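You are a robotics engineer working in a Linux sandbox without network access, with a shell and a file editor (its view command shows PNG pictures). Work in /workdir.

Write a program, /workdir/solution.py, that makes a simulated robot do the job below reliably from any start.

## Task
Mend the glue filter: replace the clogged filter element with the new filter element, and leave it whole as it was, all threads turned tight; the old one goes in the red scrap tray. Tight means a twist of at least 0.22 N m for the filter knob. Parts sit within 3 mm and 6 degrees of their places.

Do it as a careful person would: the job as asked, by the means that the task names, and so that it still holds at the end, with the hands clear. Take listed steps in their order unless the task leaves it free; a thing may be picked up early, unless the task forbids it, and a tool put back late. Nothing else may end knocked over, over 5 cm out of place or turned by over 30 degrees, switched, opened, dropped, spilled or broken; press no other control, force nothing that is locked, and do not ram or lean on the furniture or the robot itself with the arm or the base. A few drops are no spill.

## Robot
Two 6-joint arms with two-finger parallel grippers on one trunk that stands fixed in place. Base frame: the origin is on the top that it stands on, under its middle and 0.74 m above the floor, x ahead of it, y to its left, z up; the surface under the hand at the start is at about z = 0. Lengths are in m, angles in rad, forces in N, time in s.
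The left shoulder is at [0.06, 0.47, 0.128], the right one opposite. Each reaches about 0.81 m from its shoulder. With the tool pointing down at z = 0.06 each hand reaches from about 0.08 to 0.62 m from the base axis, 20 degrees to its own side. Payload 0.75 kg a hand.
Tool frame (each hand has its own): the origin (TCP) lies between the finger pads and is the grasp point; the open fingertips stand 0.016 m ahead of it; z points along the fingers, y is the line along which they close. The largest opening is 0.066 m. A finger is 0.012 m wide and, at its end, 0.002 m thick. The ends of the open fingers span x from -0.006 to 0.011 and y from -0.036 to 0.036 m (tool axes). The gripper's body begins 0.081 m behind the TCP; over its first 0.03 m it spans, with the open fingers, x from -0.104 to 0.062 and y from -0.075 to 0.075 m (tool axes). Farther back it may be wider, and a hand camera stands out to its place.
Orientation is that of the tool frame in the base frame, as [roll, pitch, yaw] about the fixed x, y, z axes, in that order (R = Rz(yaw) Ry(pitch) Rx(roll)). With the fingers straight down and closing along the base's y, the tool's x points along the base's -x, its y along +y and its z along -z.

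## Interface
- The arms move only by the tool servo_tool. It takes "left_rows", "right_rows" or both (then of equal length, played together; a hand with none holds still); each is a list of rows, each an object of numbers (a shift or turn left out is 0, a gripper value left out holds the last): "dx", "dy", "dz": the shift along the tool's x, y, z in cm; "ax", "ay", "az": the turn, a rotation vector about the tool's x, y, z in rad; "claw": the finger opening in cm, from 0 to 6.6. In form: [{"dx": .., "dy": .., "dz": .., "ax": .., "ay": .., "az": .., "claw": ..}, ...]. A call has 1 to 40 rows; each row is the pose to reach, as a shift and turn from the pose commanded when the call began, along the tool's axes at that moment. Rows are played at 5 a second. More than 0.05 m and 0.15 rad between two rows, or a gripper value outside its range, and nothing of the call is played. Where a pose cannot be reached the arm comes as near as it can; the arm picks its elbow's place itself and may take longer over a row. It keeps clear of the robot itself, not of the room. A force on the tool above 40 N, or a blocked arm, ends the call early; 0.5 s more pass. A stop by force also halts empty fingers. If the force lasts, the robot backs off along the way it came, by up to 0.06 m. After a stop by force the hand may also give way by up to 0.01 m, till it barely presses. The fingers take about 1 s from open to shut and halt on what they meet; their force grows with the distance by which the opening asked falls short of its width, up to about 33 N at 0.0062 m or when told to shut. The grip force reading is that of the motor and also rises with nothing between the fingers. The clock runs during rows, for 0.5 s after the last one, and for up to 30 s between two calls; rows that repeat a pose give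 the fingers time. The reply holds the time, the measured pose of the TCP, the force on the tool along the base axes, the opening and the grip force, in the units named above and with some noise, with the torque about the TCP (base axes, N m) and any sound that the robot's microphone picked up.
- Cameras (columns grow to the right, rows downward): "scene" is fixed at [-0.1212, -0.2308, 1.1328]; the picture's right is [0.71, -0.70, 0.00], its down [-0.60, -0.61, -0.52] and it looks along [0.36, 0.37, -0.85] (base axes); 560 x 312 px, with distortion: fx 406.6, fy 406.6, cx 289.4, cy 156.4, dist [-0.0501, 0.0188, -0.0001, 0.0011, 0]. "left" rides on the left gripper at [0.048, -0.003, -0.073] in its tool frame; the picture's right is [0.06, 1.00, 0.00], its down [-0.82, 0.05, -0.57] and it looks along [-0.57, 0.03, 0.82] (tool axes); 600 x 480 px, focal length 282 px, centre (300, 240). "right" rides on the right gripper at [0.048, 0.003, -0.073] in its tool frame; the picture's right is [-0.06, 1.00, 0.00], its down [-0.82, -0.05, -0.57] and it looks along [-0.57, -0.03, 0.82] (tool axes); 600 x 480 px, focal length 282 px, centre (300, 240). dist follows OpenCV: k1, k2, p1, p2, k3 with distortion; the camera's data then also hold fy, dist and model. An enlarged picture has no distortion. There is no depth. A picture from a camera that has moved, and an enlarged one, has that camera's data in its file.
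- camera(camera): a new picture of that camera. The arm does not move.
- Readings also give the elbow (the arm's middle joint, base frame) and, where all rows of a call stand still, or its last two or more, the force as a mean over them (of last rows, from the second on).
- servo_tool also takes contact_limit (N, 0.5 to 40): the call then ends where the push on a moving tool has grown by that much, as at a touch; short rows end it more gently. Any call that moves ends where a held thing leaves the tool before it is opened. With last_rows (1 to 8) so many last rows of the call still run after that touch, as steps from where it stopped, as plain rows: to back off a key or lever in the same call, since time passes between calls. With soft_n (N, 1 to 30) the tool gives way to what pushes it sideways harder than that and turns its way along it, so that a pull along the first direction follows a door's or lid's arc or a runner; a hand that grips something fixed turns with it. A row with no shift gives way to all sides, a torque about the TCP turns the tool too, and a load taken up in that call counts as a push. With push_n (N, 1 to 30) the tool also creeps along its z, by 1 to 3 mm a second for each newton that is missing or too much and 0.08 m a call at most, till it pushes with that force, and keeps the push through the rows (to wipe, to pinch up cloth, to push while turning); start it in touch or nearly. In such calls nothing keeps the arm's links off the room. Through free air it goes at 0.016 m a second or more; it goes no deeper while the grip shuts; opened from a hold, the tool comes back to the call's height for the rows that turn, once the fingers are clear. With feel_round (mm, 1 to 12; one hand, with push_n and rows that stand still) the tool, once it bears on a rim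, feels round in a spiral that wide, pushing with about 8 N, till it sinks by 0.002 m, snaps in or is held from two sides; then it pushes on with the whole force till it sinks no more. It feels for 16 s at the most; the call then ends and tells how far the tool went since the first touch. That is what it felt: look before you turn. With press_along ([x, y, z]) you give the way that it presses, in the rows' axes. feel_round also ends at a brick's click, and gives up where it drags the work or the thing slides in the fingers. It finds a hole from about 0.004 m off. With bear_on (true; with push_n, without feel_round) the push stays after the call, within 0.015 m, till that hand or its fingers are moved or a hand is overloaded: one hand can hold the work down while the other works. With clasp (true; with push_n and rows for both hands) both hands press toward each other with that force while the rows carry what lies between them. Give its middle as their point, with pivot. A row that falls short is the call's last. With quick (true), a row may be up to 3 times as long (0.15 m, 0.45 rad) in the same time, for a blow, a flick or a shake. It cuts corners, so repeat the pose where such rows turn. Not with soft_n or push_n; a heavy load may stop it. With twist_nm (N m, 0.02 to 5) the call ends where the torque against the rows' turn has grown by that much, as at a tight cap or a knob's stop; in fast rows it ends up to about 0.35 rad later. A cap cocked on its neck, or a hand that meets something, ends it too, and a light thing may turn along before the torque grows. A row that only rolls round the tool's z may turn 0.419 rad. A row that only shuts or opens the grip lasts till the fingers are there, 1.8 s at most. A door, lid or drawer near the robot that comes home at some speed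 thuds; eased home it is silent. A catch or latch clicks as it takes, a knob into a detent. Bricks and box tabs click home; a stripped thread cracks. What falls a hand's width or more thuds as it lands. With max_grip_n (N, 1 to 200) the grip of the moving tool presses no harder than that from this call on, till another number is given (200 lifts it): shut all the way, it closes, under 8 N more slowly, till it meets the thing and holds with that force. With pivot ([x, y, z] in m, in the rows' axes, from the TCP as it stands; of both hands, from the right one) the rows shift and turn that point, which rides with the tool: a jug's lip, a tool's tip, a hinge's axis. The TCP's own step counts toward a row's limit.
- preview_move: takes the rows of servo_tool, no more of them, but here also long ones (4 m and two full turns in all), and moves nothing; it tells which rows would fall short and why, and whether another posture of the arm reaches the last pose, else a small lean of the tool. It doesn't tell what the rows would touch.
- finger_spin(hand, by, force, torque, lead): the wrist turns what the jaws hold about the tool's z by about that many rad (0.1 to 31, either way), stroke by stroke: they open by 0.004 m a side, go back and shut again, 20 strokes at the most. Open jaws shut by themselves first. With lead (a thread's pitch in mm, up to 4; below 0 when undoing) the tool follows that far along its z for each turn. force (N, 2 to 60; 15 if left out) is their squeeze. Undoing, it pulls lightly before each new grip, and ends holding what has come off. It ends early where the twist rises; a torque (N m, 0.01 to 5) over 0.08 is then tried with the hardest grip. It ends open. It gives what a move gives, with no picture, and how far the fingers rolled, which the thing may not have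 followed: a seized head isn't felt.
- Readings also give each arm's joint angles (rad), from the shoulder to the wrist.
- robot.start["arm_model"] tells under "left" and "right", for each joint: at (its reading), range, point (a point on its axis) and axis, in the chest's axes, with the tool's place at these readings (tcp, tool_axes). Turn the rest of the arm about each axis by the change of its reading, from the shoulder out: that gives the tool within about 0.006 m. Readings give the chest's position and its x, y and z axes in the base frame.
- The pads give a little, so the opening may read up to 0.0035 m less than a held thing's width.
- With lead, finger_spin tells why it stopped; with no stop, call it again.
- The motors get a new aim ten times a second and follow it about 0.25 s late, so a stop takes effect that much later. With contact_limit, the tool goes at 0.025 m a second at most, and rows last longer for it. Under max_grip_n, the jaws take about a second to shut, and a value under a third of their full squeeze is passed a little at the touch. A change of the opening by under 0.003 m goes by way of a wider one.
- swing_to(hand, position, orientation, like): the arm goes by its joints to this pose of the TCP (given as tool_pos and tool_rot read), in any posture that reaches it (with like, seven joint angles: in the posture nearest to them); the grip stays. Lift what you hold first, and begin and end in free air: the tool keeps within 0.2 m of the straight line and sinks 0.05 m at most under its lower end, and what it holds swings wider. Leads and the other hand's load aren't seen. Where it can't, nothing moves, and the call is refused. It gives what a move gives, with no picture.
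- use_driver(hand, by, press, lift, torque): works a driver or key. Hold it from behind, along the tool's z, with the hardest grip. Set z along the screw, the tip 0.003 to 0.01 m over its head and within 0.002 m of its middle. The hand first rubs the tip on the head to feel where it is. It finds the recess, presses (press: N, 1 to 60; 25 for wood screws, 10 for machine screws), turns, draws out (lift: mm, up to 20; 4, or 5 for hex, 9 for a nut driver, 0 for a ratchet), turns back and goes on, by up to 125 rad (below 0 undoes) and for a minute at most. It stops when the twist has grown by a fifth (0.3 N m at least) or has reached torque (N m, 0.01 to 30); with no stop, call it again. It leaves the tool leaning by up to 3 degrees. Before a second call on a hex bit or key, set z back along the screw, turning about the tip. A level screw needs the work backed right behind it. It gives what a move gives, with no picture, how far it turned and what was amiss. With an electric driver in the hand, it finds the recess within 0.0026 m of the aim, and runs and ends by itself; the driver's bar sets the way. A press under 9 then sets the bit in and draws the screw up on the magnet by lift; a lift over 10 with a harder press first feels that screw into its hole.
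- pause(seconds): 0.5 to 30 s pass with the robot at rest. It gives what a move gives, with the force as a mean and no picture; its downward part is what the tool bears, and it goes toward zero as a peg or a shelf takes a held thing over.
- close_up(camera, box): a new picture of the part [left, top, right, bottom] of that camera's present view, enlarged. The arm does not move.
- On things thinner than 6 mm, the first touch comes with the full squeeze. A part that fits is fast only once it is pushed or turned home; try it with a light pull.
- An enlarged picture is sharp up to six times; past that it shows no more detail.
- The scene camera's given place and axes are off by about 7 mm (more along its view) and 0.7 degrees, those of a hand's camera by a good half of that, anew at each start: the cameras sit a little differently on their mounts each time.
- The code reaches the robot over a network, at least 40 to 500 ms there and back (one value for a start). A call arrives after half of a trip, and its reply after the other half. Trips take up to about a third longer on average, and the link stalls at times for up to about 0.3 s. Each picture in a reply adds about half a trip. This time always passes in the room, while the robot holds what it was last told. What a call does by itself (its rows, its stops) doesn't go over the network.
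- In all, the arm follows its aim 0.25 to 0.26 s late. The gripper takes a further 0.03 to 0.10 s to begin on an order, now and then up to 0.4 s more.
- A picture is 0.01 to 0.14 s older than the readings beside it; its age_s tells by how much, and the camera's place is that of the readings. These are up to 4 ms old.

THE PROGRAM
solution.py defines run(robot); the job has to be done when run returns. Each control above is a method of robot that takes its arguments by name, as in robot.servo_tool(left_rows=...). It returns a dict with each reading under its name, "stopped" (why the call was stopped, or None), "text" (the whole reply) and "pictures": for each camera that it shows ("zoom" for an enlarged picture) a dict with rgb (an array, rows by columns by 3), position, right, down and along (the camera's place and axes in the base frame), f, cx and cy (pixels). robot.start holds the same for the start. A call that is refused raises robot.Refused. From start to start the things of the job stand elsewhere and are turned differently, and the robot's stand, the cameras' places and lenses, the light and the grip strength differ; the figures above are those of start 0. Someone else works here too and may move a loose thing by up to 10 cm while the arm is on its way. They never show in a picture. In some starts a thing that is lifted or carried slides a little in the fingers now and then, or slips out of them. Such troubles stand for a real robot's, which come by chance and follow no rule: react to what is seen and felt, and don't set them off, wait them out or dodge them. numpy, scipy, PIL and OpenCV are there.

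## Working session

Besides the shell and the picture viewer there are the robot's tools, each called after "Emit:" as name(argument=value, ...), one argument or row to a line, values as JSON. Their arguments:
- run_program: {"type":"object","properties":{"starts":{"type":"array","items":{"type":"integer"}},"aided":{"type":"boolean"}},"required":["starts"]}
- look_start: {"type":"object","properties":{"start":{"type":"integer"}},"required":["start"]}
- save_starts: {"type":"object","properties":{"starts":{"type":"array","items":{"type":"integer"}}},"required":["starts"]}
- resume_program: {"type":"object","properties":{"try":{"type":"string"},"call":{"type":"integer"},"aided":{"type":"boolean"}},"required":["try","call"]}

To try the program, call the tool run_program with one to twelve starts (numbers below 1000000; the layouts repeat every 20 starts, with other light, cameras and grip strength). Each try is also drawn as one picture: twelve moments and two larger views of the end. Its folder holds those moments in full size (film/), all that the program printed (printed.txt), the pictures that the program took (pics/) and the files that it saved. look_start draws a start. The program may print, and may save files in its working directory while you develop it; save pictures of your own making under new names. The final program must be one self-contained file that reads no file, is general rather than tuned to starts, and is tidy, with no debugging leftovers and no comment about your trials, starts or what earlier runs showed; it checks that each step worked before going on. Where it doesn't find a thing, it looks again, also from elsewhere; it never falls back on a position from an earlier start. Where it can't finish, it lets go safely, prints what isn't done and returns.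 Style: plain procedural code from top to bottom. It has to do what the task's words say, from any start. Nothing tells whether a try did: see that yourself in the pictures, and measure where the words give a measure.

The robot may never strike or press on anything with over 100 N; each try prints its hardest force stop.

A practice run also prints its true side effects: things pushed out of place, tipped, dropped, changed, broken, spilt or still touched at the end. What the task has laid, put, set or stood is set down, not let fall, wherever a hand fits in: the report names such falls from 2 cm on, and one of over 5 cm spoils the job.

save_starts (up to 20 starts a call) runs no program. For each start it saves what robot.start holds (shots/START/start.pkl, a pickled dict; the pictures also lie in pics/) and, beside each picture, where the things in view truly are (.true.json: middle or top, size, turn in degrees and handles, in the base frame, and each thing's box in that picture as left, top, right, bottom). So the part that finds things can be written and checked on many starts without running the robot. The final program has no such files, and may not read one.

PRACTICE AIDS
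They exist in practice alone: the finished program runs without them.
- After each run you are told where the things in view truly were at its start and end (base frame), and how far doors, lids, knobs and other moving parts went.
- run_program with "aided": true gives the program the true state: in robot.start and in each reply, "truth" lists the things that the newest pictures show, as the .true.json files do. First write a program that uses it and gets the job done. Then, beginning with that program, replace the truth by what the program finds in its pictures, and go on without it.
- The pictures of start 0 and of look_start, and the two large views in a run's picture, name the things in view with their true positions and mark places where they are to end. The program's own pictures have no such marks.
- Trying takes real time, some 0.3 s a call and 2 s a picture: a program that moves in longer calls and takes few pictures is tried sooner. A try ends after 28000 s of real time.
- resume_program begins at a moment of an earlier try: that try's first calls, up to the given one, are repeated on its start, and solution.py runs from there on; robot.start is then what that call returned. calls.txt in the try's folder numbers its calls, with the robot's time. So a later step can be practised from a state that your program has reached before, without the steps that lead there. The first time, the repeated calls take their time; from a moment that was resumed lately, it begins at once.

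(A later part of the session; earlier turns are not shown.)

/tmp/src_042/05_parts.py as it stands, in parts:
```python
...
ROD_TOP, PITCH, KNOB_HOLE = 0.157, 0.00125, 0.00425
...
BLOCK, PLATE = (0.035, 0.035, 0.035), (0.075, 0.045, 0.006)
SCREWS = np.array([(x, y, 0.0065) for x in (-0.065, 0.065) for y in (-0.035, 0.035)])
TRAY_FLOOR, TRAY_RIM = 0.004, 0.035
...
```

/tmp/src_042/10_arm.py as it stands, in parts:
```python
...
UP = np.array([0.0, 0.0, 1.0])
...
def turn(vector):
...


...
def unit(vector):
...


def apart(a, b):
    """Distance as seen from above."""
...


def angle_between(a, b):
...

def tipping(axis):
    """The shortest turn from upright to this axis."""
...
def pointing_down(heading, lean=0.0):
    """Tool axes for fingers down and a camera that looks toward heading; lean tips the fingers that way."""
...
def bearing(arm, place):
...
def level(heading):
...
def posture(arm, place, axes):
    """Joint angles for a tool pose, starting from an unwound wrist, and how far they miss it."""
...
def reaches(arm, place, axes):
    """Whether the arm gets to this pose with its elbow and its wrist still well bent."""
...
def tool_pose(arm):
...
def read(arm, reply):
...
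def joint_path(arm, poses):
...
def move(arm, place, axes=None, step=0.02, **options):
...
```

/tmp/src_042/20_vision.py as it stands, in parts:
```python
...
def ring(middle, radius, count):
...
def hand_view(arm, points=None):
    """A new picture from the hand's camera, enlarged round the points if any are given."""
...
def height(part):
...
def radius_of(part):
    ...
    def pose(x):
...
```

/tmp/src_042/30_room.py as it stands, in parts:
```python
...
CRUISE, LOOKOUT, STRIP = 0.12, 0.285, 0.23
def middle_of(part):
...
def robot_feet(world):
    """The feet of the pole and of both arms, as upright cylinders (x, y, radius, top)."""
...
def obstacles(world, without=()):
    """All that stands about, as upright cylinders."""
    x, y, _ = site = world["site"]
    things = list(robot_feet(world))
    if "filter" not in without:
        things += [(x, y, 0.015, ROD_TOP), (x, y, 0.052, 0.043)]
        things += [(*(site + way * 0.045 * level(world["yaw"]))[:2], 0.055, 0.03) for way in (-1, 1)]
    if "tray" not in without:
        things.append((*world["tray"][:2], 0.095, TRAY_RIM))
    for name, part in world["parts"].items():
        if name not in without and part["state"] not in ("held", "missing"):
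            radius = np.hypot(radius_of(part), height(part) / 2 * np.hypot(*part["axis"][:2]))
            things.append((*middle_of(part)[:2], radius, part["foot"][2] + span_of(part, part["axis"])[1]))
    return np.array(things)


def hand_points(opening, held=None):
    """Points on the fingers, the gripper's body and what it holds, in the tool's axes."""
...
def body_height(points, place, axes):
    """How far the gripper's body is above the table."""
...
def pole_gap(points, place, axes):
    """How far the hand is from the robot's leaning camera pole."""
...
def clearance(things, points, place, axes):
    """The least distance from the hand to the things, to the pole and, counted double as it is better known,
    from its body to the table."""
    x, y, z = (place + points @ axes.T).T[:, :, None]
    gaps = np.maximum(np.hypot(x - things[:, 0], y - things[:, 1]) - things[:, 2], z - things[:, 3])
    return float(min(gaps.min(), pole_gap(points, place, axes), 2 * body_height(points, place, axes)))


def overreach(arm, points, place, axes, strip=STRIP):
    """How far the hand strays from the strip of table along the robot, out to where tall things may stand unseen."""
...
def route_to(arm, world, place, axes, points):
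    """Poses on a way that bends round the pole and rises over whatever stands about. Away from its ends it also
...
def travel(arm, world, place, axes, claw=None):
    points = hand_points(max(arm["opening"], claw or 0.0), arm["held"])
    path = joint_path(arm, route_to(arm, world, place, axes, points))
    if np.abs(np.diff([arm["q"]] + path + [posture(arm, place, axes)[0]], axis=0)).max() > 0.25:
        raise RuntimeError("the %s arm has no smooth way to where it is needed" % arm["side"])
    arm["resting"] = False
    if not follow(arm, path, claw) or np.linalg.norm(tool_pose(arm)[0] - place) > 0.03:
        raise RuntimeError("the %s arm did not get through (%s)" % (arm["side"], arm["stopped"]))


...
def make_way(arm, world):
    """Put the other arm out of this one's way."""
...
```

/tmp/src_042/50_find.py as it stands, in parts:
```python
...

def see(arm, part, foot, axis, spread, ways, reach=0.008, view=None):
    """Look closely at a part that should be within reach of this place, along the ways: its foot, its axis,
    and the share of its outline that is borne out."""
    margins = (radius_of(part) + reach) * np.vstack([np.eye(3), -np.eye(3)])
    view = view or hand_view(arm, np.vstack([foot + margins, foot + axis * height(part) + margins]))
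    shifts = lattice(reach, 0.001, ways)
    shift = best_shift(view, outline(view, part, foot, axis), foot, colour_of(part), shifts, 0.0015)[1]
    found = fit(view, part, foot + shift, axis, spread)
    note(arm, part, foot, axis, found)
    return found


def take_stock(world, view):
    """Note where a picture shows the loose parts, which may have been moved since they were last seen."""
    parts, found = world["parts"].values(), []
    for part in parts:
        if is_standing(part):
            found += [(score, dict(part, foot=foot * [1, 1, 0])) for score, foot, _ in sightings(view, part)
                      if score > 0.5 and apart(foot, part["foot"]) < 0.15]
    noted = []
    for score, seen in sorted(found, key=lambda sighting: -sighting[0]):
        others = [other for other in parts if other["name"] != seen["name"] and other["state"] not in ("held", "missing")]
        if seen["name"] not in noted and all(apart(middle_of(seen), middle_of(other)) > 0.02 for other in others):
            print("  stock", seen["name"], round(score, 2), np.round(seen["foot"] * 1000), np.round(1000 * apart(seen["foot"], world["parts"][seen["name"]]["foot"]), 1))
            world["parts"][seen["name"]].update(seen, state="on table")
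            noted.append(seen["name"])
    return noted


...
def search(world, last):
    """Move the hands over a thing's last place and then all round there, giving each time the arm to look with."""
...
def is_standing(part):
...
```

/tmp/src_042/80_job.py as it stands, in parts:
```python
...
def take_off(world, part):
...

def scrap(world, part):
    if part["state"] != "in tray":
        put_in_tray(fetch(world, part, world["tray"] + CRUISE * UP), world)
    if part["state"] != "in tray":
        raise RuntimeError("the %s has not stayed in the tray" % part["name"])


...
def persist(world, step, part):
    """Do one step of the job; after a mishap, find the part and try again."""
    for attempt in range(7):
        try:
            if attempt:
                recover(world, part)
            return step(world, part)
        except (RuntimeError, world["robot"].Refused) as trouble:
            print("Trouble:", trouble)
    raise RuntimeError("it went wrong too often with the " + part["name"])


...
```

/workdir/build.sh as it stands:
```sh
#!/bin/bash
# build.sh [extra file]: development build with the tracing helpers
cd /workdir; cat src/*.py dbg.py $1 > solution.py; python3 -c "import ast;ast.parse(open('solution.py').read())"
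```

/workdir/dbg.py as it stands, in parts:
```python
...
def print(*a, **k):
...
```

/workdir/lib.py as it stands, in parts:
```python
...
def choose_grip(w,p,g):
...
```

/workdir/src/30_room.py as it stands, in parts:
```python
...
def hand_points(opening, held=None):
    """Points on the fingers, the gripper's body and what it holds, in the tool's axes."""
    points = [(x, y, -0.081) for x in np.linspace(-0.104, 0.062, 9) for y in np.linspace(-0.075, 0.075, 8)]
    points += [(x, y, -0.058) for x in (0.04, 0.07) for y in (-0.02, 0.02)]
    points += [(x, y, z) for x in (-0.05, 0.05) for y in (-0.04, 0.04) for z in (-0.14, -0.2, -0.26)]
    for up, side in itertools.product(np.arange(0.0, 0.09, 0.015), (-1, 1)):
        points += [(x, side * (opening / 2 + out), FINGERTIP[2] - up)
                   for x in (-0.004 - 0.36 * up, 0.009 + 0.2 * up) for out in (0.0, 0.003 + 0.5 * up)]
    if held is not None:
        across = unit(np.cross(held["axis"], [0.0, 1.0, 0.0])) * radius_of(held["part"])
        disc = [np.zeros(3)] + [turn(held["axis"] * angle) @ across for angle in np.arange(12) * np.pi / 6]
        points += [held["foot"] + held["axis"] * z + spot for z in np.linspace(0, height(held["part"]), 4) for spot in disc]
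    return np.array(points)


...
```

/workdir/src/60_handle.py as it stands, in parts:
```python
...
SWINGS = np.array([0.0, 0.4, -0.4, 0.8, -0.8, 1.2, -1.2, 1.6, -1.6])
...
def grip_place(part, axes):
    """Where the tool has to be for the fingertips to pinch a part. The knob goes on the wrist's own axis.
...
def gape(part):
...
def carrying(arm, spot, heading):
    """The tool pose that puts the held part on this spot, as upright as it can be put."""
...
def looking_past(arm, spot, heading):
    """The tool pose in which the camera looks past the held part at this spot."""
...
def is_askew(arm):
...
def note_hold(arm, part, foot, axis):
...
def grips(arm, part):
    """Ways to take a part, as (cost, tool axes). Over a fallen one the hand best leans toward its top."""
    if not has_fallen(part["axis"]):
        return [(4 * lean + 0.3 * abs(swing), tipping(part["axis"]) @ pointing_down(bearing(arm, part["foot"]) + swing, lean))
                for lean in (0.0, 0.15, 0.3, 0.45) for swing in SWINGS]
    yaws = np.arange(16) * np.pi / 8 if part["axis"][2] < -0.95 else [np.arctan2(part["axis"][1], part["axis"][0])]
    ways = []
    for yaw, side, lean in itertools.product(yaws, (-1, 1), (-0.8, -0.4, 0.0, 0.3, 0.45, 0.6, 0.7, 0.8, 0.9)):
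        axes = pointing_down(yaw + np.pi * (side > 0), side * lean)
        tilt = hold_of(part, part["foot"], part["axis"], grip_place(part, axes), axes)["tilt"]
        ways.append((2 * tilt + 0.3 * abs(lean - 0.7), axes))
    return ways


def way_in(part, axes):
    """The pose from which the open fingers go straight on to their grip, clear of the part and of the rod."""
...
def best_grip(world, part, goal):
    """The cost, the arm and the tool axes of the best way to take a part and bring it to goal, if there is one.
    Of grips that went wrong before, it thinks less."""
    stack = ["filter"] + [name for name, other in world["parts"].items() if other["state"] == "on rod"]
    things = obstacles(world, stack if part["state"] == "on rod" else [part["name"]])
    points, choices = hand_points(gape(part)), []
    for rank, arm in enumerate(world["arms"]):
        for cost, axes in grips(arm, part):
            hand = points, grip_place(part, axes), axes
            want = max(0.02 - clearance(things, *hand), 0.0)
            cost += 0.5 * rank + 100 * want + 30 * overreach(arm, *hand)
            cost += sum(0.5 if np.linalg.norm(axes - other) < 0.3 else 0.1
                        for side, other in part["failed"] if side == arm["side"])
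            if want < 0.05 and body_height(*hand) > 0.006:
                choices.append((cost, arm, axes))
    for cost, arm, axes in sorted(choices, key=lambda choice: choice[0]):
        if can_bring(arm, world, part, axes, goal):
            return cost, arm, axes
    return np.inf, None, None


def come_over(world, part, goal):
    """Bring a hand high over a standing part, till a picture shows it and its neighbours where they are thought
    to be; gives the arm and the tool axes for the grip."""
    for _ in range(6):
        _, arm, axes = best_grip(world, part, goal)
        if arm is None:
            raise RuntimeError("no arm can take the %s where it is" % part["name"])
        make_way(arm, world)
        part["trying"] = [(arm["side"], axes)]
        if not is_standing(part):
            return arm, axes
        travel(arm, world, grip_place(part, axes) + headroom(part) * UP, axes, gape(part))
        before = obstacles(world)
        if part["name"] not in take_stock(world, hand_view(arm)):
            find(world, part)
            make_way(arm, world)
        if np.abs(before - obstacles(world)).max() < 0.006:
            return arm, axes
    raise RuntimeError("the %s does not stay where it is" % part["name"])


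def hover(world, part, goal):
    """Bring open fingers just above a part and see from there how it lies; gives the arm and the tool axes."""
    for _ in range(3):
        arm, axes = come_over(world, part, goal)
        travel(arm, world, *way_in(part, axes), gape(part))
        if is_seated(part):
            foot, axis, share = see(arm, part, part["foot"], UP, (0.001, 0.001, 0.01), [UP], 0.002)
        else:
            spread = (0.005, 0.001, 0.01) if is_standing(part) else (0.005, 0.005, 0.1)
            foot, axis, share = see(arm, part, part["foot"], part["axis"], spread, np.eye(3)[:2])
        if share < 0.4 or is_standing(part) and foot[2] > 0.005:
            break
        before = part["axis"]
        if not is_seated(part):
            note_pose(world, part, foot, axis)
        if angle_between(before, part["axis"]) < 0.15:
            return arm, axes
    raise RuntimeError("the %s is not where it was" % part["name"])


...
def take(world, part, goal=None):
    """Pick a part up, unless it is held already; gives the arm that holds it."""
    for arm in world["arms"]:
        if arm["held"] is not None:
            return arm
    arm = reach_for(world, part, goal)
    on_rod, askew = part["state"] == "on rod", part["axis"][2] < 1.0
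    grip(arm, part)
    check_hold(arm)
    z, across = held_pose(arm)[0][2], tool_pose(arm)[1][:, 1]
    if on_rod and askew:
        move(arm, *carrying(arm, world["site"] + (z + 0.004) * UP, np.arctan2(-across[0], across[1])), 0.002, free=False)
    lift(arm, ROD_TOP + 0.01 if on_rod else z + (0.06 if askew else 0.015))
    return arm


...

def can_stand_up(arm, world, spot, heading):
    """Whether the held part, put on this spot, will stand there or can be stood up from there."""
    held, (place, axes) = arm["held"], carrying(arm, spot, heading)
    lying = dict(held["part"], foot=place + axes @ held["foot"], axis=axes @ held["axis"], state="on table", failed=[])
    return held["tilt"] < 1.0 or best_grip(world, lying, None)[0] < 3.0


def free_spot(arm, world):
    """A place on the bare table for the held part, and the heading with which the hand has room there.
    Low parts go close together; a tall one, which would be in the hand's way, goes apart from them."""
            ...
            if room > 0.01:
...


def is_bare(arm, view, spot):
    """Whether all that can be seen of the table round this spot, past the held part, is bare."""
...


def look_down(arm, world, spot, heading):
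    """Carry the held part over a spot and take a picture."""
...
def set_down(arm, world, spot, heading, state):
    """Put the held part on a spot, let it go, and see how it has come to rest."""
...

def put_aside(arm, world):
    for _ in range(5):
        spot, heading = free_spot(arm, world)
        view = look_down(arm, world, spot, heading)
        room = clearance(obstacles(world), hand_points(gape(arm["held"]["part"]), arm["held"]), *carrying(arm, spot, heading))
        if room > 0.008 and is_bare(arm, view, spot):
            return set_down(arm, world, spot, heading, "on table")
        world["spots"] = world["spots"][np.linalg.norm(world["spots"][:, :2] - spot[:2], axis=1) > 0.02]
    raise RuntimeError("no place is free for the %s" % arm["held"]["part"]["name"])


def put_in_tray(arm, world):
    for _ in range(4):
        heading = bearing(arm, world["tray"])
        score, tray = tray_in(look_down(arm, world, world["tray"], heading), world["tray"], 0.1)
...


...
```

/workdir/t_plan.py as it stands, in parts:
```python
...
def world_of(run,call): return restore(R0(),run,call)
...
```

```bash
cd /workdir; python3 - <<'E'
def sub(p, old, new):
    s=open(p).read(); assert s.count(old)==1, (p, old, s.count(old)); open(p,'w').write(s.replace(old,new))
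F='src/50_find.py'; H='src/60_handle.py'; J='src/80_job.py'
sub(F,'''def see(arm, part, foot, axis, spread, ways, reach=0.008, view=None):
    """Look closely at a part that should be within reach of this place, along the ways: its foot, its axis,
    and the share of its outline that is borne out."""
    margins = (radius_of(part) + reach) * np.vstack([np.eye(3), -np.eye(3)])
    view = view or hand_view(arm, np.vstack([foot + margins, foot + axis * height(part) + margins]))
''','''def close_view(arm, part, foot, axis):
    margins = (radius_of(part) + 0.008) * np.vstack([np.eye(3), -np.eye(3)])
    return hand_view(arm, np.vstack([foot + margins, foot + axis * height(part) + margins]))


def see(arm, part, foot, axis, spread, ways, reach=0.008, view=None):
    """Look closely at a part that should be within reach of this place, along the ways: its foot, its axis,
    and the share of its outline that is borne out."""
    view = view or close_view(arm, part, foot, axis)
''')
sub(F,'''def take_stock(''','''def see_askew(arm, part):
    """Look closely at a part that has come to rest anyhow. A flat one has the same outline at two tilts, so
    several are tried."""
    view, middle = close_view(arm, part, part["foot"], part["axis"]), middle_of(part)
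    axes = np.vstack([UP, ring(np.cos(0.4) * UP, np.sin(0.4), 6)]) @ tipping(part["axis"]).T
    poses = [see(arm, part, middle - axis * height(part) / 2, axis, (0.005, 0.005, 0.15), np.eye(3)[:2], view=view)
             for axis in (axes if height(part) < 0.03 else axes[:1])]
    return max(poses, key=lambda pose: pose[2] - 0.15 * angle_between(pose[1], part["axis"]))


def take_stock(''')
sub(H,'''    for _ in range(3):
        arm, axes = come_over(world, part, goal)''','''    for _ in range(4):
        arm, axes = come_over(world, part, goal)''')
sub(H,'''        else:
            spread = (0.005, 0.001, 0.01) if is_standing(part) else (0.005, 0.005, 0.1)
            foot, axis, share = see(arm, part, part["foot"], part["axis"], spread, np.eye(3)[:2])
''','''        elif is_standing(part):
            foot, axis, share = see(arm, part, part["foot"], UP, (0.005, 0.001, 0.01), np.eye(3)[:2])
        else:
            foot, axis, share = see_askew(arm, part)
''')
sub(H,'''        return [(4 * lean + 0.3 * abs(swing), tipping(part["axis"]) @ pointing_down(bearing(arm, part["foot"]) + swing, lean))
                for lean in (0.0, 0.15, 0.3, 0.45) for swing in SWINGS]
''','''        heading, frame = bearing(arm, part["foot"]), tipping(part["axis"])
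        return [(4 * lean + 0.3 * abs(swing), frame @ pointing_down(heading + swing, lean))
                for lean in (0.0, 0.15, 0.3, 0.45, 0.6) for swing in SWINGS]
''')
sub(H,'''def come_over(''','''def make_room(world, part, goal):
    """Put aside any taller part that leaves the hand no room at this one."""
    for other in world["parts"].values():
        if is_standing(other) and height(other) > height(part) and apart(other["foot"], middle_of(part)) < 0.16:
            without = dict(world, parts={name: one for name, one in world["parts"].items() if one is not other})
            if best_grip(without, part, goal)[0] < best_grip(world, part, goal)[0] - 2.5:
                print("Trouble: no room", other["name"], best_grip(without, part, goal)[0], best_grip(world, part, goal)[0])
                persist(world, move_away, other)


def come_over(''')
sub(H,'''    for _ in range(6):
        _, arm, axes = best_grip(world, part, goal)
''','''    for _ in range(6):
        make_room(world, part, goal)
        _, arm, axes = best_grip(world, part, goal)
''')
sub(H,'''        if arm["held"] is not None:
            return arm
    arm = reach_for''','''        if arm["held"] is not None:
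            if arm["held"]["part"] is part:
                return arm
            put_aside(arm, world)
    arm = reach_for''')
s=open(H).read(); a=s.index('def free_spot('); b=s.index('def is_bare(')
s=s[:a]+'''def spot_cost(arm, world, spot, bare):
    """How little a spot suits the held part. Low parts go close together between the arm and the filter;
    a tall one, which would be in the hand's way, goes apart from them."""
    part, things = arm["held"]["part"], obstacles(world)
    gap = np.min(np.linalg.norm(things[:, :2] - spot[:2], axis=1) - things[:, 2]) - radius_of(part)
    if gap < 0.015 or apart(spot, arm["base"]) > 0.48:
        return np.inf
    home = world["site"] + 0.18 * unit((arm["base"] - world["site"]) * [1, 1, 0])
    crowding = max(height(part) + 0.04 - apart(spot, middle_of(other)) if other["state"] == "on table" else 0.0
                   for other in world["parts"].values())
    return (abs(apart(spot, home) - (0.15 if height(part) > 0.08 else 0.0)) + 3 * crowding -
            min(bare, 0.04 + radius_of(part)) - 3 * min(gap, 0.025))


def free_spot(arm, world):
    """A place on the bare table for the held part, and the heading with which the hand has room there."""
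    things, points, choices = obstacles(world), hand_points(gape(arm["held"]["part"])), []
    swings, strip = (np.arange(-2.8, 2.9, 0.4), 0.6 * STRIP) if is_askew(arm) else (SWINGS, STRIP)
    for spot, bare in zip(world["spots"] * [1, 1, 0], world["spots"][:, 2]):
        cost = spot_cost(arm, world, spot, bare)
        if cost == np.inf or pole_gap(points, spot + CRUISE * UP, pointing_down(bearing(arm, spot))) < 0.015:
            continue
        for swing in swings:
            heading = bearing(arm, spot) + swing
            hand = points, *carrying(arm, spot, heading)
            room, strain = clearance(things, *hand), 0.02 * abs(swing) + 2 * overreach(arm, *hand, strip)
            if room > 0.01 and pole_gap(points, *looking_past(arm, spot, heading)) > 0.012:
                choices.append((cost + strain - 3 * min(room, 0.018), spot, heading))
    reachable = []
    for _, spot, heading in sorted(choices, key=lambda choice: choice[0]):
        poses = carrying(arm, spot, heading), looking_past(arm, spot, heading)
        if len(reachable) < 30 and all(reaches(arm, *pose) for pose in poses):
            if can_stand_up(arm, world, spot, heading):
                return spot, heading
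            reachable.append((spot, heading))
    if not reachable:
        raise RuntimeError("there is no free place for the %s" % arm["held"]["part"]["name"])
    return reachable[0]


'''+s[b:]
a=s.index('def put_aside('); b=s.index('def put_in_tray(')
s=s[:a]+'''def put_aside(arm, world):
    """Put the held part on a spot that is seen to be free. No spot is tried twice."""
    part = arm["held"]["part"]
    for _ in range(5):
        spot, heading = free_spot(arm, world)
        world["spots"] = world["spots"][np.linalg.norm(world["spots"][:, :2] - spot[:2], axis=1) > 0.015]
        view = look_down(arm, world, spot, heading)
        room = clearance(obstacles(world), hand_points(gape(part), arm["held"]), *carrying(arm, spot, heading))
        if room > 0.008 and is_bare(arm, view, spot):
            return set_down(arm, world, spot, heading, "on table")
    raise RuntimeError("no place is free for the %s" % part["name"])


'''+s[b:]
open(H,'w').write(s)
sub(J,'''def scrap(''','''def move_away(world, part):
    put_aside(take(world, part), world)
    take_off(world, part)


def scrap(''')
sub(J,'range(7)','range(12)')
E
grep -n "see(" src/*.py | grep -v "def " | cut -c1-160; ls runs/038_start123/*.pkl; cat t_slips.py; python3 t_slips.py 2>/dev/null | tail -30
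```

```text
src/50_find.py:26:    poses = [see(arm, part, middle - axis * height(part) / 2, axis, (0.005, 0.005, 0.15), np.eye(3)[:2], view=view)
src/50_find.py:104:    foot, axis, share = see(arm, part, site + (ROD_TOP + part["seat"]) / 2 * UP, UP, (0.001, 0.003, 0.02), [UP], reach,
src/60_handle.py:73:    best = see(arm, part, foot, axis, (0.002, 0.002, 0.05), ways, 0.008, view)
src/60_handle.py:78:            found = see(arm, part, tips + swing @ (foot - tips), swing @ axis, (0.005, 0.005, 0.1), ways, 0.04, view)
src/60_handle.py:187:            foot, axis, share = see(arm, part, part["foot"], UP, (0.001, 0.001, 0.01), [UP], 0.002)
src/60_handle.py:189:            foot, axis, share = see(arm, part, part["foot"], UP, (0.005, 0.001, 0.01), np.eye(3)[:2])
src/60_handle.py:346:    foot, _, share = see(arm, part, np.r_[middle_of(part)[:2], spot[2]], UP, (0.005, 0.001, 0.01), np.eye(3)[:2])
runs/038_start123/state_110.pkl
runs/038_start123/state_123.pkl
runs/038_start123/state_138.pkl
runs/038_start123/state_151.pkl
runs/038_start123/state_164.pkl
runs/038_start123/state_177.pkl
runs/038_start123/state_198.pkl
runs/038_start123/state_218.pkl
runs/038_start123/state_237.pkl
runs/038_start123/state_267.pkl
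runs/038_start123/state_284.pkl
runs/038_start123/state_307.pkl
runs/038_start123/state_378.pkl
runs/038_start123/state_382.pkl
runs/038_start123/state_46.pkl
runs/038_start123/trace.pkl
import glob,re,collections
seen={}
for f in sorted(glob.glob('runs/*/log.txt')):
    run=f.split('/')[1]; L=open(f).read().split('\n'); s=int(run.split('start')[1]); ev=[]
    if not any('== ready' in l for l in L): continue
    step='ready'
    for i,l in enumerate(L):
        if l.startswith('=='): step=l[3:].split(':')[0]
        if 'has left the fingers' in l and not any('The test drops' in x for x in L[max(0,i-3):i]):
            nxt=[x for x in L[i+1:i+60] if 'TRUE' in x][:1]
            ev.append((l.split('the ')[1].split(' has')[0], 'after '+step, nxt[0].split('TRUE')[1] if nxt else None))
    seen.setdefault(s,[]).append((run,ev))
n=0
for s,v in seen.items():
    if any(e for _,e in v): n+=1
    for run,ev in v:
        for e in ev: print(run,e)
print(n,len(seen))
033_start23 ('housing', 'after putting on the disc', ' [0.145, 0.069, 0.096] foot [0.043, 0.149] tilt 2')
034_start24 ('knob', 'after ready', ' [0.119, 0.192, 0.012] foot [0.0, 0.023] tilt 0')
034_start24 ('housing', 'after putting on the disc', ' [0.148, 0.02, 0.087] foot [0.035, 0.139] tilt 0')
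034_start27 ('washer', 'after taking off the knob', ' [0.148, 0.02, 0.141] foot [0.139, 0.144] tilt 0')
035_start106 ('housing', 'after taking off the washer', ' [0.17, 0.234, 0.027] foot [-0.011, 0.064] tilt 90')
039_start133 ('gasket', 'after taking off the disc', ' [0.037, 0.211, 0.004] foot [0.0, 0.008] tilt 0')
039_start133 ('housing', 'after putting on the disc', ' [0.215, 0.128, 0.052] foot [0.0, 0.104] tilt 0')
039_start133 ('washer', 'after putting on the housing', ' [0.19, 0.499, 0.012] foot [-0.005, 0.029] tilt 90')
039_start134 ('washer', 'after taking off the knob', ' [0.17, 0.27, 0.003] foot [0.0, 0.005] tilt 180')
039_start145 ('housing', 'after taking off the washer', ' [0.189, 0.321, 0.027] foot [0.0, 0.054] tilt 90')
7 69
```

```bash
cd /workdir; for r in 038_start120 038_start125 038_start123 038_start129 038_start126; do grep "== putting on the new" runs/$r/log.txt; done; grep -h "== putting on the new" runs/033_start37/log.txt; cat > t_room.py <<'E'
from t_plan import *
import lib, t_plan, time, collections, re
t_plan.VERB=False
run,name,seed,N=sys.argv[1],sys.argv[2],int(sys.argv[3]),int(sys.argv[4])
call=int(re.search(r'== putting on the new element: call (\d+)',open(f'runs/{run}/log.txt').read()).group(1))
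rng=np.random.default_rng(seed); res=collections.Counter(); moved=[]
def fake_persist(w,step,h):
    arm,axes=choose_grip(w,h,None); make_way(arm,w); travel(arm,w,*way_in(h,axes),gape(h)); move(arm,grip_place(h,axes),axes); note_hold(arm,h,h['foot'],h['axis'])
    spot,heading=free_spot(arm,w); w["spots"] = w["spots"][np.linalg.norm(w["spots"][:, :2] - spot[:2], axis=1) > 0.015]
    move(arm,tool_pose(arm)[0]+0.015*UP); travel(arm,w,*looking_past(arm,spot,heading)); travel(arm,w,*carrying(arm,spot,heading))
    moved.append((h['name'],np.round(h['foot'][:2],2).tolist(),np.round(spot[:2],2).tolist())); h.update(foot=spot,state='on table'); arm['held']=None; move(arm,tool_pose(arm)[0]+0.1*UP)
lib.persist=fake_persist; lib.print=lambda *a,**k:None
for k in range(N):
    w=world_of(run,call); h=w['parts'][name]; r=radius_of(h); moved.clear()
    if k==0: print({n:np.round(p['foot'][:2],2).tolist() for n,p in w['parts'].items()})
    while True:
        mid=w['site']+rng.uniform(0.05,0.22)*level(rng.uniform(0,2*np.pi))
        T=obstacles(w,[name,'filter']); loc=np.abs((mid-w['site'])@turn(UP*w['yaw']))
        if mid[0]>-0.03 and np.min(np.linalg.norm(T[:,:2]-mid[:2],axis=1)-T[:,2])>r and (loc[0]>0.075+r or loc[1]>0.045+r): break
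    h.update(foot=mid,axis=UP,state='on table'); goal=w['site']+0.169*UP; t=time.time()
    def room():
        c,a,x=best_grip(w,h,goal)
        if a is None: return None
        return a['side'][0],round(c,1),round(1000*clearance(obstacles(w,[name]),hand_points(gape(h)),grip_place(h,x),x)),round(angle_between(-x[:,2],UP),2)
    r0=room()
    try:
        for _ in range(3): make_room(w,h,goal)
        r1=room(); out='none' if r1 is None else 'ok' if r1[2]>2 else 'tight'
    except RuntimeError as e: out=str(e); r1=None
    res[out]+=1
    if out!='ok' or moved: print(k,np.round(mid[:2],3),out,r0,r1,moved,round(time.time()-t,1))
print(res)
E
timeout 550 python3 t_room.py 038_start123 gasket 1 60 & timeout 550 python3 t_room.py 038_start125 gasket 1 60 > /tmp/o2; wait; cat /tmp/o2
```

```text
== putting on the new element: call 216
== putting on the new element: call 290
== putting on the new element: call 198
== putting on the new element: call 248
== putting on the new element: call 203
== putting on the new element: call 209
{'knob': [0.1, 0.25], 'washer': [0.06, 0.21], 'housing': [0.02, 0.14], 'disc': [0.15, 0.21], 'gasket': [0.04, 0.26], 'old element': [0.24, 0.35], 'new element': [0.14, 0.07]}
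1 [0.211 0.046] tight ('l', np.float64(2.9), -7, 0.0) ('l', np.float64(2.9), -7, 0.0) [] 0.1
4 [ 0.166 -0.033] tight ('l', np.float64(2.1), -1, 0.0) ('l', np.float64(2.1), -1, 0.0) [] 0.1
5 [0.043 0.099] tight ('l', np.float64(4.0), -17, 0.0) ('l', np.float64(4.0), -17, 0.0) [] 0.6
9 [0.216 0.055] tight ('l', np.float64(2.9), -9, 0.0) ('l', np.float64(2.9), -9, 0.0) [] 0.1
17 [0.212 0.11 ] tight ('l', np.float64(2.5), -2, 0.0) ('l', np.float64(2.5), -2, 0.0) [] 0.4
22 [0.065 0.078] tight ('l', np.float64(4.0), -11, 0.15) ('l', np.float64(4.0), -11, 0.15) [] 0.3
29 [0.094 0.174] tight ('l', np.float64(3.0), -9, 0.0) ('l', np.float64(3.0), -9, 0.0) [] 0.8
32 [0.057 0.115] tight ('l', np.float64(3.3), -11, 0.0) ('l', np.float64(3.3), -11, 0.0) [] 0.8
37 [ 0.148 -0.024] tight ('l', np.float64(2.8), -8, 0.0) ('l', np.float64(2.8), -8, 0.0) [] 0.1
39 [-0.016  0.114] tight ('l', np.float64(3.8), -13, 0.0) ('l', np.float64(3.8), -13, 0.0) [] 0.4
45 [-0.027  0.069] ok ('l', np.float64(6.4), -19, 0.6) ('l', np.float64(3.2), 14, 0.6) [('housing', [0.02, 0.14], [0.3, 0.2])] 1.2
46 [0.077 0.074] tight ('l', np.float64(3.7), -12, 0.0) ('l', np.float64(3.7), -12, 0.0) [] 0.9
48 [ 0.152 -0.03 ] tight ('l', np.float64(2.3), -3, 0.0) ('l', np.float64(2.3), -3, 0.0) [] 0.1
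50 [0.076 0.121] tight ('l', np.float64(3.1), -8, 0.0) ('l', np.float64(3.1), -8, 0.0) [] 0.6
53 [0.09  0.199] tight ('l', np.float64(2.5), -3, 0.0) ('l', np.float64(2.5), -3, 0.0) [] 0.7
56 [0.027 0.208] tight ('l', np.float64(2.3), -3, 0.0) ('l', np.float64(2.3), -3, 0.0) [] 0.7
57 [0.026 0.067] tight ('l', np.float64(5.7), -18, 0.45) ('l', np.float64(5.7), -18, 0.45) [] 0.3
59 [0.211 0.022] tight ('l', np.float64(2.1), 1, 0.0) ('l', np.float64(2.1), 1, 0.0) [] 0.1
Counter({'ok': 43, 'tight': 17})
{'knob': [0.08, 0.21], 'washer': [0.08, 0.27], 'housing': [0.22, 0.28], 'disc': [0.02, 0.21], 'gasket': [0.14, 0.18], 'old element': [-0.0, -0.25], 'new element': [0.1, 0.03]}
1 [0.169 0.002] tight ('r', np.float64(3.1), -1, 0.0) ('r', np.float64(3.1), -1, 0.0) [] 0.1
2 [0.007 0.073] tight ('l', np.float64(4.2), -4, 0.45) ('l', np.float64(4.2), -4, 0.45) [] 0.6
4 [ 0.124 -0.077] tight ('l', np.float64(1.9), 2, 0.0) ('l', np.float64(1.9), 2, 0.0) [] 0.1
7 [0.174 0.011] tight ('l', np.float64(2.2), 1, 0.0) ('l', np.float64(2.2), 1, 0.0) [] 0.1
15 [0.17  0.066] tight ('l', np.float64(2.8), -3, 0.0) ('l', np.float64(2.8), -3, 0.0) [] 0.1
25 [0.196 0.189] tight ('l', np.float64(2.3), -3, 0.0) ('l', np.float64(2.3), -3, 0.0) [] 1.3
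29 [0.015 0.071] tight ('l', np.float64(4.8), -9, 0.45) ('l', np.float64(4.8), -9, 0.45) [] 0.6
35 [ 0.106 -0.068] tight ('l', np.float64(3.0), -10, 0.0) ('l', np.float64(3.0), -10, 0.0) [] 0.1
45 [ 0.11  -0.074] tight ('l', np.float64(2.6), -6, 0.0) ('l', np.float64(2.6), -6, 0.0) [] 0.1
47 [0.034 0.077] tight ('l', np.float64(5.6), -18, 0.45) ('l', np.float64(5.6), -18, 0.45) [] 0.7
55 [0.051 0.236] tight ('l', np.float64(2.0), 0, 0.0) ('l', np.float64(2.0), 0, 0.0) [] 0.5
56 [ 0.169 -0.022] tight ('l', np.float64(2.2), 2, 0.0) ('l', np.float64(2.2), 2, 0.0) [] 0.1
Counter({'ok': 48, 'tight': 12})
```

```bash
cd /workdir; python3 - <<'E'
def sub(p, old, new):
    s=open(p).read(); assert s.count(old)==1, (p, old, s.count(old)); open(p,'w').write(s.replace(old,new))
R='src/30_room.py'; H='src/60_handle.py'
sub(R,'''        things += [(x, y, 0.015, ROD_TOP), (x, y, 0.052, 0.043)]
        things += [(*(site + way * 0.045 * level(world["yaw"]))[:2], 0.055, 0.03) for way in (-1, 1)]
''','''        things += [(*(site + turn(UP * world["yaw"]) @ [x, y, 0.0])[:2], radius, top) for x, y, radius, top in FILTER]
''')
sub(R,'''    x, y, _ = site = world["site"]
    things = list(robot_feet(world))
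''','''    site, things = world["site"], list(robot_feet(world))
''')
sub('src/05_parts.py','''SCREWS =''','''# The room that its rod, block, ports and plate take, as upright cylinders (x, y, radius, top).
FILTER = ([(0.0, 0.0, 0.012, ROD_TOP), (0.0, 0.0, 0.05, 0.043), (-0.055, 0.0, 0.02, 0.032), (0.055, 0.0, 0.02, 0.032)] +
          [(x, y, 0.032, 0.007) for x in (-0.05, 0.05) for y in (-0.02, 0.02)])
SCREWS =''')
sub(R,'''    return float(min(gaps.min(), pole_gap(points, place, axes), 2 * body_height(points, place, axes)))
''','''    tops = (things[:, [0, 1, 3]] - place) @ axes
    under = np.max([tops[:, 0] - 0.062, -0.104 - tops[:, 0], np.abs(tops[:, 1]) - 0.075, tops[:, 2] + 0.081], axis=0)
    return float(min(gaps.min(), under.min() - 0.004, pole_gap(points, place, axes), 2 * body_height(points, place, axes)))
''')
sub(H,'''            want = max(0.02 - clearance(things, *hand), 0.0)
            cost += 0.5 * rank + 100 * want + 30 * overreach(arm, *hand)
''','''            room = clearance(things, *hand)
            cost += 0.5 * rank + 100 * max(0.02 - room, 0.0) + 400 * max(0.003 - room, 0.0) + 30 * overreach(arm, *hand)
''')
sub(H,'if want < 0.05 and','if room > -0.03 and')
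E
timeout 550 python3 t_room.py 038_start123 gasket 1 60 & timeout 550 python3 t_room.py 038_start125 gasket 1 60 > /tmp/o2; wait; cat /tmp/o2
```

```text
{'knob': [0.1, 0.25], 'washer': [0.06, 0.21], 'housing': [0.02, 0.14], 'disc': [0.15, 0.21], 'gasket': [0.04, 0.26], 'old element': [0.24, 0.35], 'new element': [0.14, 0.07]}
5 [0.043 0.099] ok ('l', np.float64(10.7), -14, 0.15) ('l', np.float64(2.6), 6, 0.3) [('housing', [0.02, 0.14], [0.3, 0.2])] 1.2
22 [0.065 0.078] tight ('l', np.float64(14.0), -20, 0.15) ('l', np.float64(10.1), -10, 0.45) [('housing', [0.02, 0.14], [0.3, 0.2])] 1.0
32 [0.057 0.115] ok ('l', np.float64(10.1), -12, 0.15) ('l', np.float64(1.7), 8, 0.0) [('housing', [0.02, 0.14], [0.3, 0.2])] 1.8
39 [-0.016  0.114] ok ('l', np.float64(5.9), -1, 0.45) ('l', np.float64(1.4), 18, 0.3) [('housing', [0.02, 0.14], [0.3, 0.2])] 1.3
45 [-0.027  0.069] ok ('l', np.float64(16.2), -21, 0.6) ('l', np.float64(3.2), 14, 0.6) [('housing', [0.02, 0.14], [0.3, 0.2])] 1.1
46 [0.077 0.074] tight ('l', np.float64(16.2), -24, 0.3) ('l', np.float64(13.0), -15, 0.6) [('housing', [0.02, 0.14], [0.3, 0.2])] 1.7
50 [0.076 0.121] ok ('l', np.float64(7.7), -8, 0.0) ('l', np.float64(3.6), 6, 0.45) [('housing', [0.02, 0.14], [0.3, 0.2])] 1.6
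57 [0.026 0.067] ok ('l', np.float64(16.3), -21, 0.6) ('l', np.float64(3.5), 5, 0.45) [('housing', [0.02, 0.14], [0.3, 0.2])] 1.3
59 [0.211 0.022] tight ('l', np.float64(2.5), 2, 0.0) ('l', np.float64(2.5), 2, 0.0) [] 0.1
Counter({'ok': 57, 'tight': 3})
{'knob': [0.08, 0.21], 'washer': [0.08, 0.27], 'housing': [0.22, 0.28], 'disc': [0.02, 0.21], 'gasket': [0.14, 0.18], 'old element': [-0.0, -0.25], 'new element': [0.1, 0.03]}
7 [0.174 0.011] tight ('l', np.float64(2.9), 1, 0.0) ('l', np.float64(2.9), 1, 0.0) [] 0.1
25 [0.196 0.189] ok ('l', np.float64(2.5), 12, 0.3) ('l', np.float64(0.0), 27, 0.0) [('housing', [0.22, 0.28], [0.22, 0.32])] 2.0
29 [0.015 0.071] tight ('l', np.float64(4.2), 2, 0.45) ('l', np.float64(4.2), 2, 0.45) [] 0.5
47 [0.034 0.077] tight ('l', np.float64(7.9), -6, 0.45) ('l', np.float64(7.9), -6, 0.45) [] 0.5
55 [0.051 0.236] tight ('l', np.float64(2.6), 2, 0.0) ('l', np.float64(2.6), 2, 0.0) [] 0.5
Counter({'ok': 56, 'tight': 4})
```

```bash
cd /workdir; python3 - <<'E'
def sub(p, old, new):
    s=open(p).read(); assert s.count(old)==1, (p, old, s.count(old)); open(p,'w').write(s.replace(old,new))
H='src/60_handle.py'
sub(H,'[0] - 2.5:','[0] - 3.0:')
sub(H,'''            if room > 0.01 and pole_gap(points, *looking_past(arm, spot, heading)) > 0.012:
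''','''            if min(room, pole_gap(points, *looking_past(arm, spot, heading))) > 0.01 and overreach(arm, *hand) < 0.02:
''')
E
(timeout 280 python3 t_plan2.py 10 housing 1 25; timeout 280 python3 t_plan2.py 15 "new element" 1 25) > /tmp/o1 2>&1 & (timeout 280 python3 t_plan2.py 5 housing 1 25;  timeout 280 python3 t_room.py 038_start123 washer 2 40) > /tmp/o2 2>&1; wait; cat /tmp/o1 /tmp/o2 | cut -c1-200
```

```text
1 n 1 [-0.07  0.16  0.03] 152 again no arm can take it room 66 lean 64 step 0.11 pole 35 over 0 t 2.3 spot [0.11 0.32 0.  ]
4 n 1 [-0.08 -0.04  0.03] 270 pole room 24 lean -50 step 0.18 pole -1 over 0 t 5.5 spot [ 0.2 -0.3  0. ]
11 n 2 [ 0.07 -0.08  0.03] 101 ok room 5 lean 73 step 0.13 pole 24 over 0 t 11.2 spot [ 0.14 -0.31  0.  ]
14 n 2 [0.05 0.09 0.03] 249 ok room 16 lean 44 step 0.20 pole 23 over 0 t 4.9 spot [0.   0.28 0.  ]
15 n 1 [0.03 0.08 0.03] 2 tight room -9 lean -73 step 0.10 pole 16 over 0 t 2.9 spot [0.   0.28 0.  ]
17 n 2 [-0.05  0.11  0.03] 261 ok room 7 lean 73 step 0.09 pole 31 over 0 t 5.4 spot [0.   0.26 0.  ]
20 n 1 [ 0.07 -0.22  0.03] 93 again no arm can take it room 20 lean 64 step 0.11 pole 13 over 0 t 2.8 spot [0.11 0.32 0.  ]
Counter({'ok': 21, 'again no arm can take it': 2, 'pole': 1, 'tight': 1})
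2 n 2 [0.07 0.14 0.02] 198 ok room 18 lean 64 step 0.11 pole 17 over 0 t 5.4 spot [ 0.02 -0.27  0.  ]
3 n 1 [0.07 0.03 0.02] 284 choose1 no arm can take it room 1000 lean 0 step 0.00 pole 1000 over 0 t 0.1 spot [0. 0. 0.]
4 n 2 [ 0.16 -0.17  0.02] 73 ok room 10 lean 64 step 0.21 pole 18 over 0 t 6.7 spot [0.13 0.13 0.  ]
7 n 1 [ 0.08 -0.05  0.02] 349 choose1 no arm can take it room 1000 lean 0 step 0.00 pole 1000 over 0 t 0.1 spot [0. 0. 0.]
9 n 2 [ 0.2  -0.15  0.02] 94 tight room 1 lean 64 step 0.12 pole 41 over 0 t 4.9 spot [ 0.02 -0.27  0.  ]
10 n 2 [ 0.22 -0.11  0.02] 69 tight room -2 lean -64 step 0.13 pole 36 over 0 t 4.2 spot [ 0.04 -0.2   0.  ]
12 n 2 [ 0.02 -0.13  0.02] 77 ok room 22 lean -64 step 0.12 pole 12 over 0 t 4.8 spot [ 0.04 -0.2   0.  ]
14 n 1 [0.07 0.04 0.02] 249 choose1 no arm can take it room 1000 lean 0 step 0.00 pole 1000 over 0 t 0.0 spot [0. 0. 0.]
15 n 2 [ 0.14 -0.2   0.02] 2 ok room 10 lean -64 step 0.12 pole 36 over 0 t 4.7 spot [ 0.04 -0.2   0.  ]
16 n 2 [ 0.28 -0.17  0.02] 235 ok room 13 lean 64 step 0.18 pole 15 over 88 t 6.3 spot [ 0.02 -0.27  0.  ]
17 n 1 [0.02 0.18 0.02] 228 in the right arm has no smooth way to  room 4 lean 0 step 0.00 pole 1000 over 0 t 0.3 spot [0. 0. 0.]
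18 n 2 [ 0.29 -0.04  0.02] 196 ok room 22 lean 64 step 0.12 pole 41 over 54 t 4.7 spot [ 0.02 -0.27  0.  ]
20 n 1 [ 0.08 -0.27  0.02] 93 tight room -2 lean -50 step 0.21 pole 62 over 0 t 2.2 spot [ 0.03 -0.19  0.  ]
24 n 2 [-0.04 -0.18  0.02] 113 ok room 31 lean -64 step 0.12 pole 20 over 0 t 4.2 spot [ 0.04 -0.2   0.  ]
Counter({'ok': 18, 'choose1 no arm can take it': 3, 'tight': 3, 'in the right arm has no smooth way to ': 1})
4 n 1 [-0.09  0.08  0.03] 221 pole room 11 lean 73 step 0.12 pole -16 over 0 t 3.5 spot [-0.06  0.25  0.  ]
8 n 1 [ 0.05 -0.11  0.03] 299 tight room 2 lean -90 step 0.12 pole 13 over 0 t 3.5 spot [ 0.23 -0.13  0.  ]
9 n 1 [-0.02  0.1   0.03] 64 look the left arm has no smooth way to w room 23 lean 0 step 0.25 pole 17 over 0 t 3.9 spot [-0.06  0.24  0.  ]
14 n 2 [0.02 0.11 0.03] 251 ok room 5 lean -50 step 0.20 pole 7 over 0 t 8.7 spot [-0.06  0.22  0.  ]
21 n 2 [0.01 0.11 0.03] 305 ok room 16 lean 56 step 0.09 pole 11 over 0 t 9.7 spot [-0.06  0.25  0.  ]
24 n 2 [-0.02  0.14  0.03] 231 ok room 36 lean -50 step 0.20 pole 9 over 0 t 7.3 spot [-0.06  0.22  0.  ]
Counter({'ok': 22, 'pole': 1, 'tight': 1, 'look the left arm has no smooth way to w': 1})
{'knob': [0.1, 0.25], 'washer': [0.06, 0.21], 'housing': [0.02, 0.14], 'disc': [0.15, 0.21], 'gasket': [0.04, 0.26], 'old element': [0.24, 0.35], 'new element': [0.14, 0.07]}
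0 [0.112 0.16 ] ok ('l', np.float64(5.5), -1, 0.45) ('l', np.float64(2.5), 7, 0.3) [('housing', [0.02, 0.14], [-0.02, 0.14])] 2.6
9 [0.032 0.062] tight ('l', np.float64(12.9), -15, 0.45) ('l', np.float64(4.3), 2, 0.45) [('housing', [0.02, 0.14], [0.28, 0.2])] 1.4
12 [ 0.095 -0.052] tight ('l', np.float64(2.3), 2, 0.0) ('l', np.float64(2.3), 2, 0.0) [] 0.2
15 [-0.012 -0.062] none None None [] 0.1
17 [0.206 0.086] tight ('l', np.float64(4.7), 2, 0.45) ('l', np.float64(4.7), 2, 0.45) [] 0.3
18 [-0.023  0.115] tight ('l', np.float64(3.7), 2, 0.3) ('l', np.float64(3.7), 2, 0.3) [] 0.4
24 [0.077 0.09 ] tight ('l', np.float64(12.1), -16, 0.15) ('l', np.float64(6.9), -3, 0.45) [('housing', [0.02, 0.14], [0.28, 0.2])] 1.6
26 [-0.014  0.063] none None None [] 0.4
28 [0.205 0.094] tight ('l', np.float64(5.7), 0, 0.45) ('l', np.float64(5.7), 0, 0.45) [] 0.5
Counter({'ok': 32, 'tight': 6, 'none': 2})
```

```bash
cd /workdir; python3 - <<'E'
H='src/60_handle.py'
s=open(H).read(); a=s.index('def can_stand_up('); b=s.index('def spot_cost(')
s=s[:a]+'''def can_take_again(arm, world, spot, heading):
    """Whether the held part, put on this spot, can be taken from there with ease."""
    held, (place, axes) = arm["held"], carrying(arm, spot, heading)
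    foot, axis = (spot, UP) if held["tilt"] < 1.0 else (place + axes @ held["foot"], axes @ held["axis"])
    there = dict(held["part"], foot=foot, axis=axis, state="on table", failed=[])
    return best_grip(world, there, world["site"] + ROD_TOP * UP)[0] < 3.0


'''+s[b:]
s=s.replace('can_stand_up','can_take_again'); open(H,'w').write(s)
E
cat > /tmp/dbg_smooth.py <<'E'
import sys; sys.path.insert(0,'/workdir')
import lib
from lib import *
import builtins
_t=lib.travel
def tv(arm,world,place,axes,claw=None):
    try: return _t(arm,world,place,axes,claw)
    except RuntimeError:
        pts=hand_points(max(arm["opening"], claw or 0.0), arm["held"]); R=route_to(arm,world,place,axes,pts); P=joint_path(arm,R)
        builtins.print('q',np.round(arm['q'],2),'goal',np.round(posture(arm,place,axes)[0],2))
        for r,q in list(zip(R,P))[::2]: builtins.print(np.round(r[0],3),np.round(r[1][:,2],2),np.round(q,2))
        raise SystemExit
lib.travel=tv
import t_plan; t_plan.travel=tv
exec(open('/workdir/t_plan2.py').read())
E
python3 /tmp/dbg_smooth.py 15 "new element" 1 25 17 2>&1 | tail -30 | cut -c1-150; python3 /tmp/dbg_smooth.py 5 housing 1 25 9 2>&1 | tail -32 | cut -c1-150
```

```text
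q [1.33 0.33 1.24 0.11 1.6  0.01] goal [ 1.75  0.99  0.54 -0.25  1.33  0.98]
[ 0.165 -0.033  0.191] [-0.   -0.02 -1.  ] [1.33 0.33 1.24 0.11 1.6  0.01]
[ 0.145 -0.006  0.187] [ 0.05  0.01 -1.  ] [1.41 0.38 1.17 0.06 1.57 0.16]
[0.125 0.021 0.181] [ 0.1   0.04 -0.99] [1.48 0.45 1.09 0.01 1.55 0.3 ]
[0.105 0.048 0.176] [ 0.15  0.08 -0.98] [ 1.54  0.52  0.99 -0.04  1.54  0.43]
[0.084 0.075 0.17 ] [ 0.19  0.13 -0.97] [ 1.59  0.6   0.87 -0.09  1.53  0.55]
[0.064 0.102 0.165] [ 0.23  0.18 -0.96] [ 1.65  0.7   0.73 -0.14  1.54  0.66]
[0.044 0.129 0.159] [ 0.26  0.23 -0.94] [ 1.69  0.83  0.51 -0.18  1.58  0.75]
[0.023 0.155 0.154] [ 0.28  0.29 -0.91] [ 1.73  0.92  0.36 -0.21  1.59  0.84]
[0.013 0.169 0.13 ] [ 0.29  0.32 -0.9 ] [ 1.75  0.91  0.48 -0.23  1.46  0.93]
[0.013 0.169 0.088] [ 0.29  0.32 -0.9 ] [ 1.75  1.17  0.08 -0.24  1.67  0.85]
q [ 1.6  -0.2   2.5   1.32  0.33  1.52] goal [ 1.76 -0.65  2.41  0.62  0.86 -0.99]
[-0.009  0.12   0.112] [-0.31 -0.65 -0.7 ] [ 1.6  -0.25  2.47  1.07  0.36  1.78]
[-0.011  0.122  0.134] [-0.32 -0.65 -0.69] [ 1.6  -0.31  2.43  0.9   0.42  1.9 ]
[-0.013  0.126  0.138] [-0.34 -0.64 -0.68] [ 1.59 -0.33  2.44  0.92  0.45  1.75]
[-0.016  0.13   0.142] [-0.36 -0.64 -0.68] [ 1.58 -0.35  2.45  0.94  0.47  1.6 ]
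[-0.019  0.134  0.146] [-0.38 -0.64 -0.67] [ 1.58 -0.36  2.45  0.95  0.5   1.46]
[-0.021  0.138  0.15 ] [-0.4  -0.63 -0.66] [ 1.57 -0.38  2.45  0.96  0.53  1.32]
[-0.024  0.143  0.153] [-0.42 -0.63 -0.66] [ 1.57 -0.4   2.45  0.96  0.55  1.19]
[-0.027  0.147  0.157] [-0.43 -0.62 -0.66] [ 1.56 -0.41  2.45  0.96  0.58  1.06]
[-0.03   0.151  0.161] [-0.45 -0.61 -0.65] [ 1.56 -0.43  2.45  0.96  0.61  0.93]
[-0.032  0.155  0.165] [-0.46 -0.6  -0.65] [ 1.56 -0.44  2.45  0.95  0.63  0.81]
[-0.035  0.159  0.169] [-0.48 -0.59 -0.65] [ 1.56 -0.46  2.45  0.94  0.66  0.7 ]
[-0.038  0.163  0.173] [-0.49 -0.58 -0.65] [ 1.56 -0.47  2.45  0.93  0.68  0.58]
[-0.04   0.167  0.176] [-0.5  -0.58 -0.65] [ 1.56 -0.49  2.44  0.91  0.71  0.47]
[-0.043  0.171  0.18 ] [-0.51 -0.57 -0.65] [ 1.57 -0.5   2.44  0.9   0.73  0.36]
[-0.046  0.175  0.184] [-0.52 -0.56 -0.65] [ 1.57 -0.52  2.43  0.88  0.75  0.25]
[-0.048  0.179  0.188] [-0.53 -0.54 -0.65] [ 1.58 -0.53  2.43  0.87  0.77  0.15]
[-0.051  0.183  0.191] [-0.54 -0.53 -0.65] [ 1.58 -0.54  2.42  0.85  0.79  0.05]
[-0.054  0.187  0.194] [-0.54 -0.52 -0.66] [ 1.59 -0.56  2.42  0.83  0.81 -0.06]
[-0.056  0.192  0.196] [-0.55 -0.51 -0.66] [ 1.6  -0.57  2.41  0.81  0.82 -0.17]
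[-0.059  0.196  0.196] [-0.55 -0.5  -0.67] [ 1.62 -0.58  2.42  0.8   0.83 -0.27]
[-0.062  0.2    0.197] [-0.55 -0.49 -0.67] [ 1.63 -0.59  2.42  0.78  0.84 -0.38]
[-0.064  0.204  0.197] [-0.55 -0.48 -0.68] [ 1.64 -0.6   2.42  0.76  0.84 -0.48]
[-0.067  0.208  0.198] [-0.55 -0.48 -0.68] [ 1.66 -0.61  2.42  0.74  0.85 -0.58]
[-0.07   0.212  0.198] [-0.55 -0.47 -0.69] [ 1.68 -0.62  2.42  0.72  0.85 -0.68]
[-0.072  0.216  0.199] [-0.55 -0.46 -0.7 ] [ 1.7  -0.63  2.42  0.7   0.86 -0.77]
[-0.075  0.22   0.199] [-0.55 -0.45 -0.71] [ 1.73 -0.64  2.41  0.67  0.86 -0.86]
[-0.078  0.224  0.199] [-0.54 -0.44 -0.71] [ 1.75 -0.65  2.41  0.64  0.86 -0.95]
[-0.079  0.226  0.2  ] [-0.54 -0.44 -0.72] [ 1.76 -0.65  2.41  0.62  0.86 -0.99]
```

```bash
cd /workdir; sed -i 's/axis=0)).max() > 0.25:/axis=0)).max() > 0.45:/' src/30_room.py; ./build.sh; timeout 200 python3 t_plan2.py 10 housing 1 8 | cut -c1-200
```

```text
4 n 1 [-0.08 -0.04  0.03] 270 pole room 24 lean -50 step 0.18 pole -1 over 0 t 5.4 spot [ 0.2 -0.3  0. ]
Counter({'ok': 7, 'pole': 1})
```

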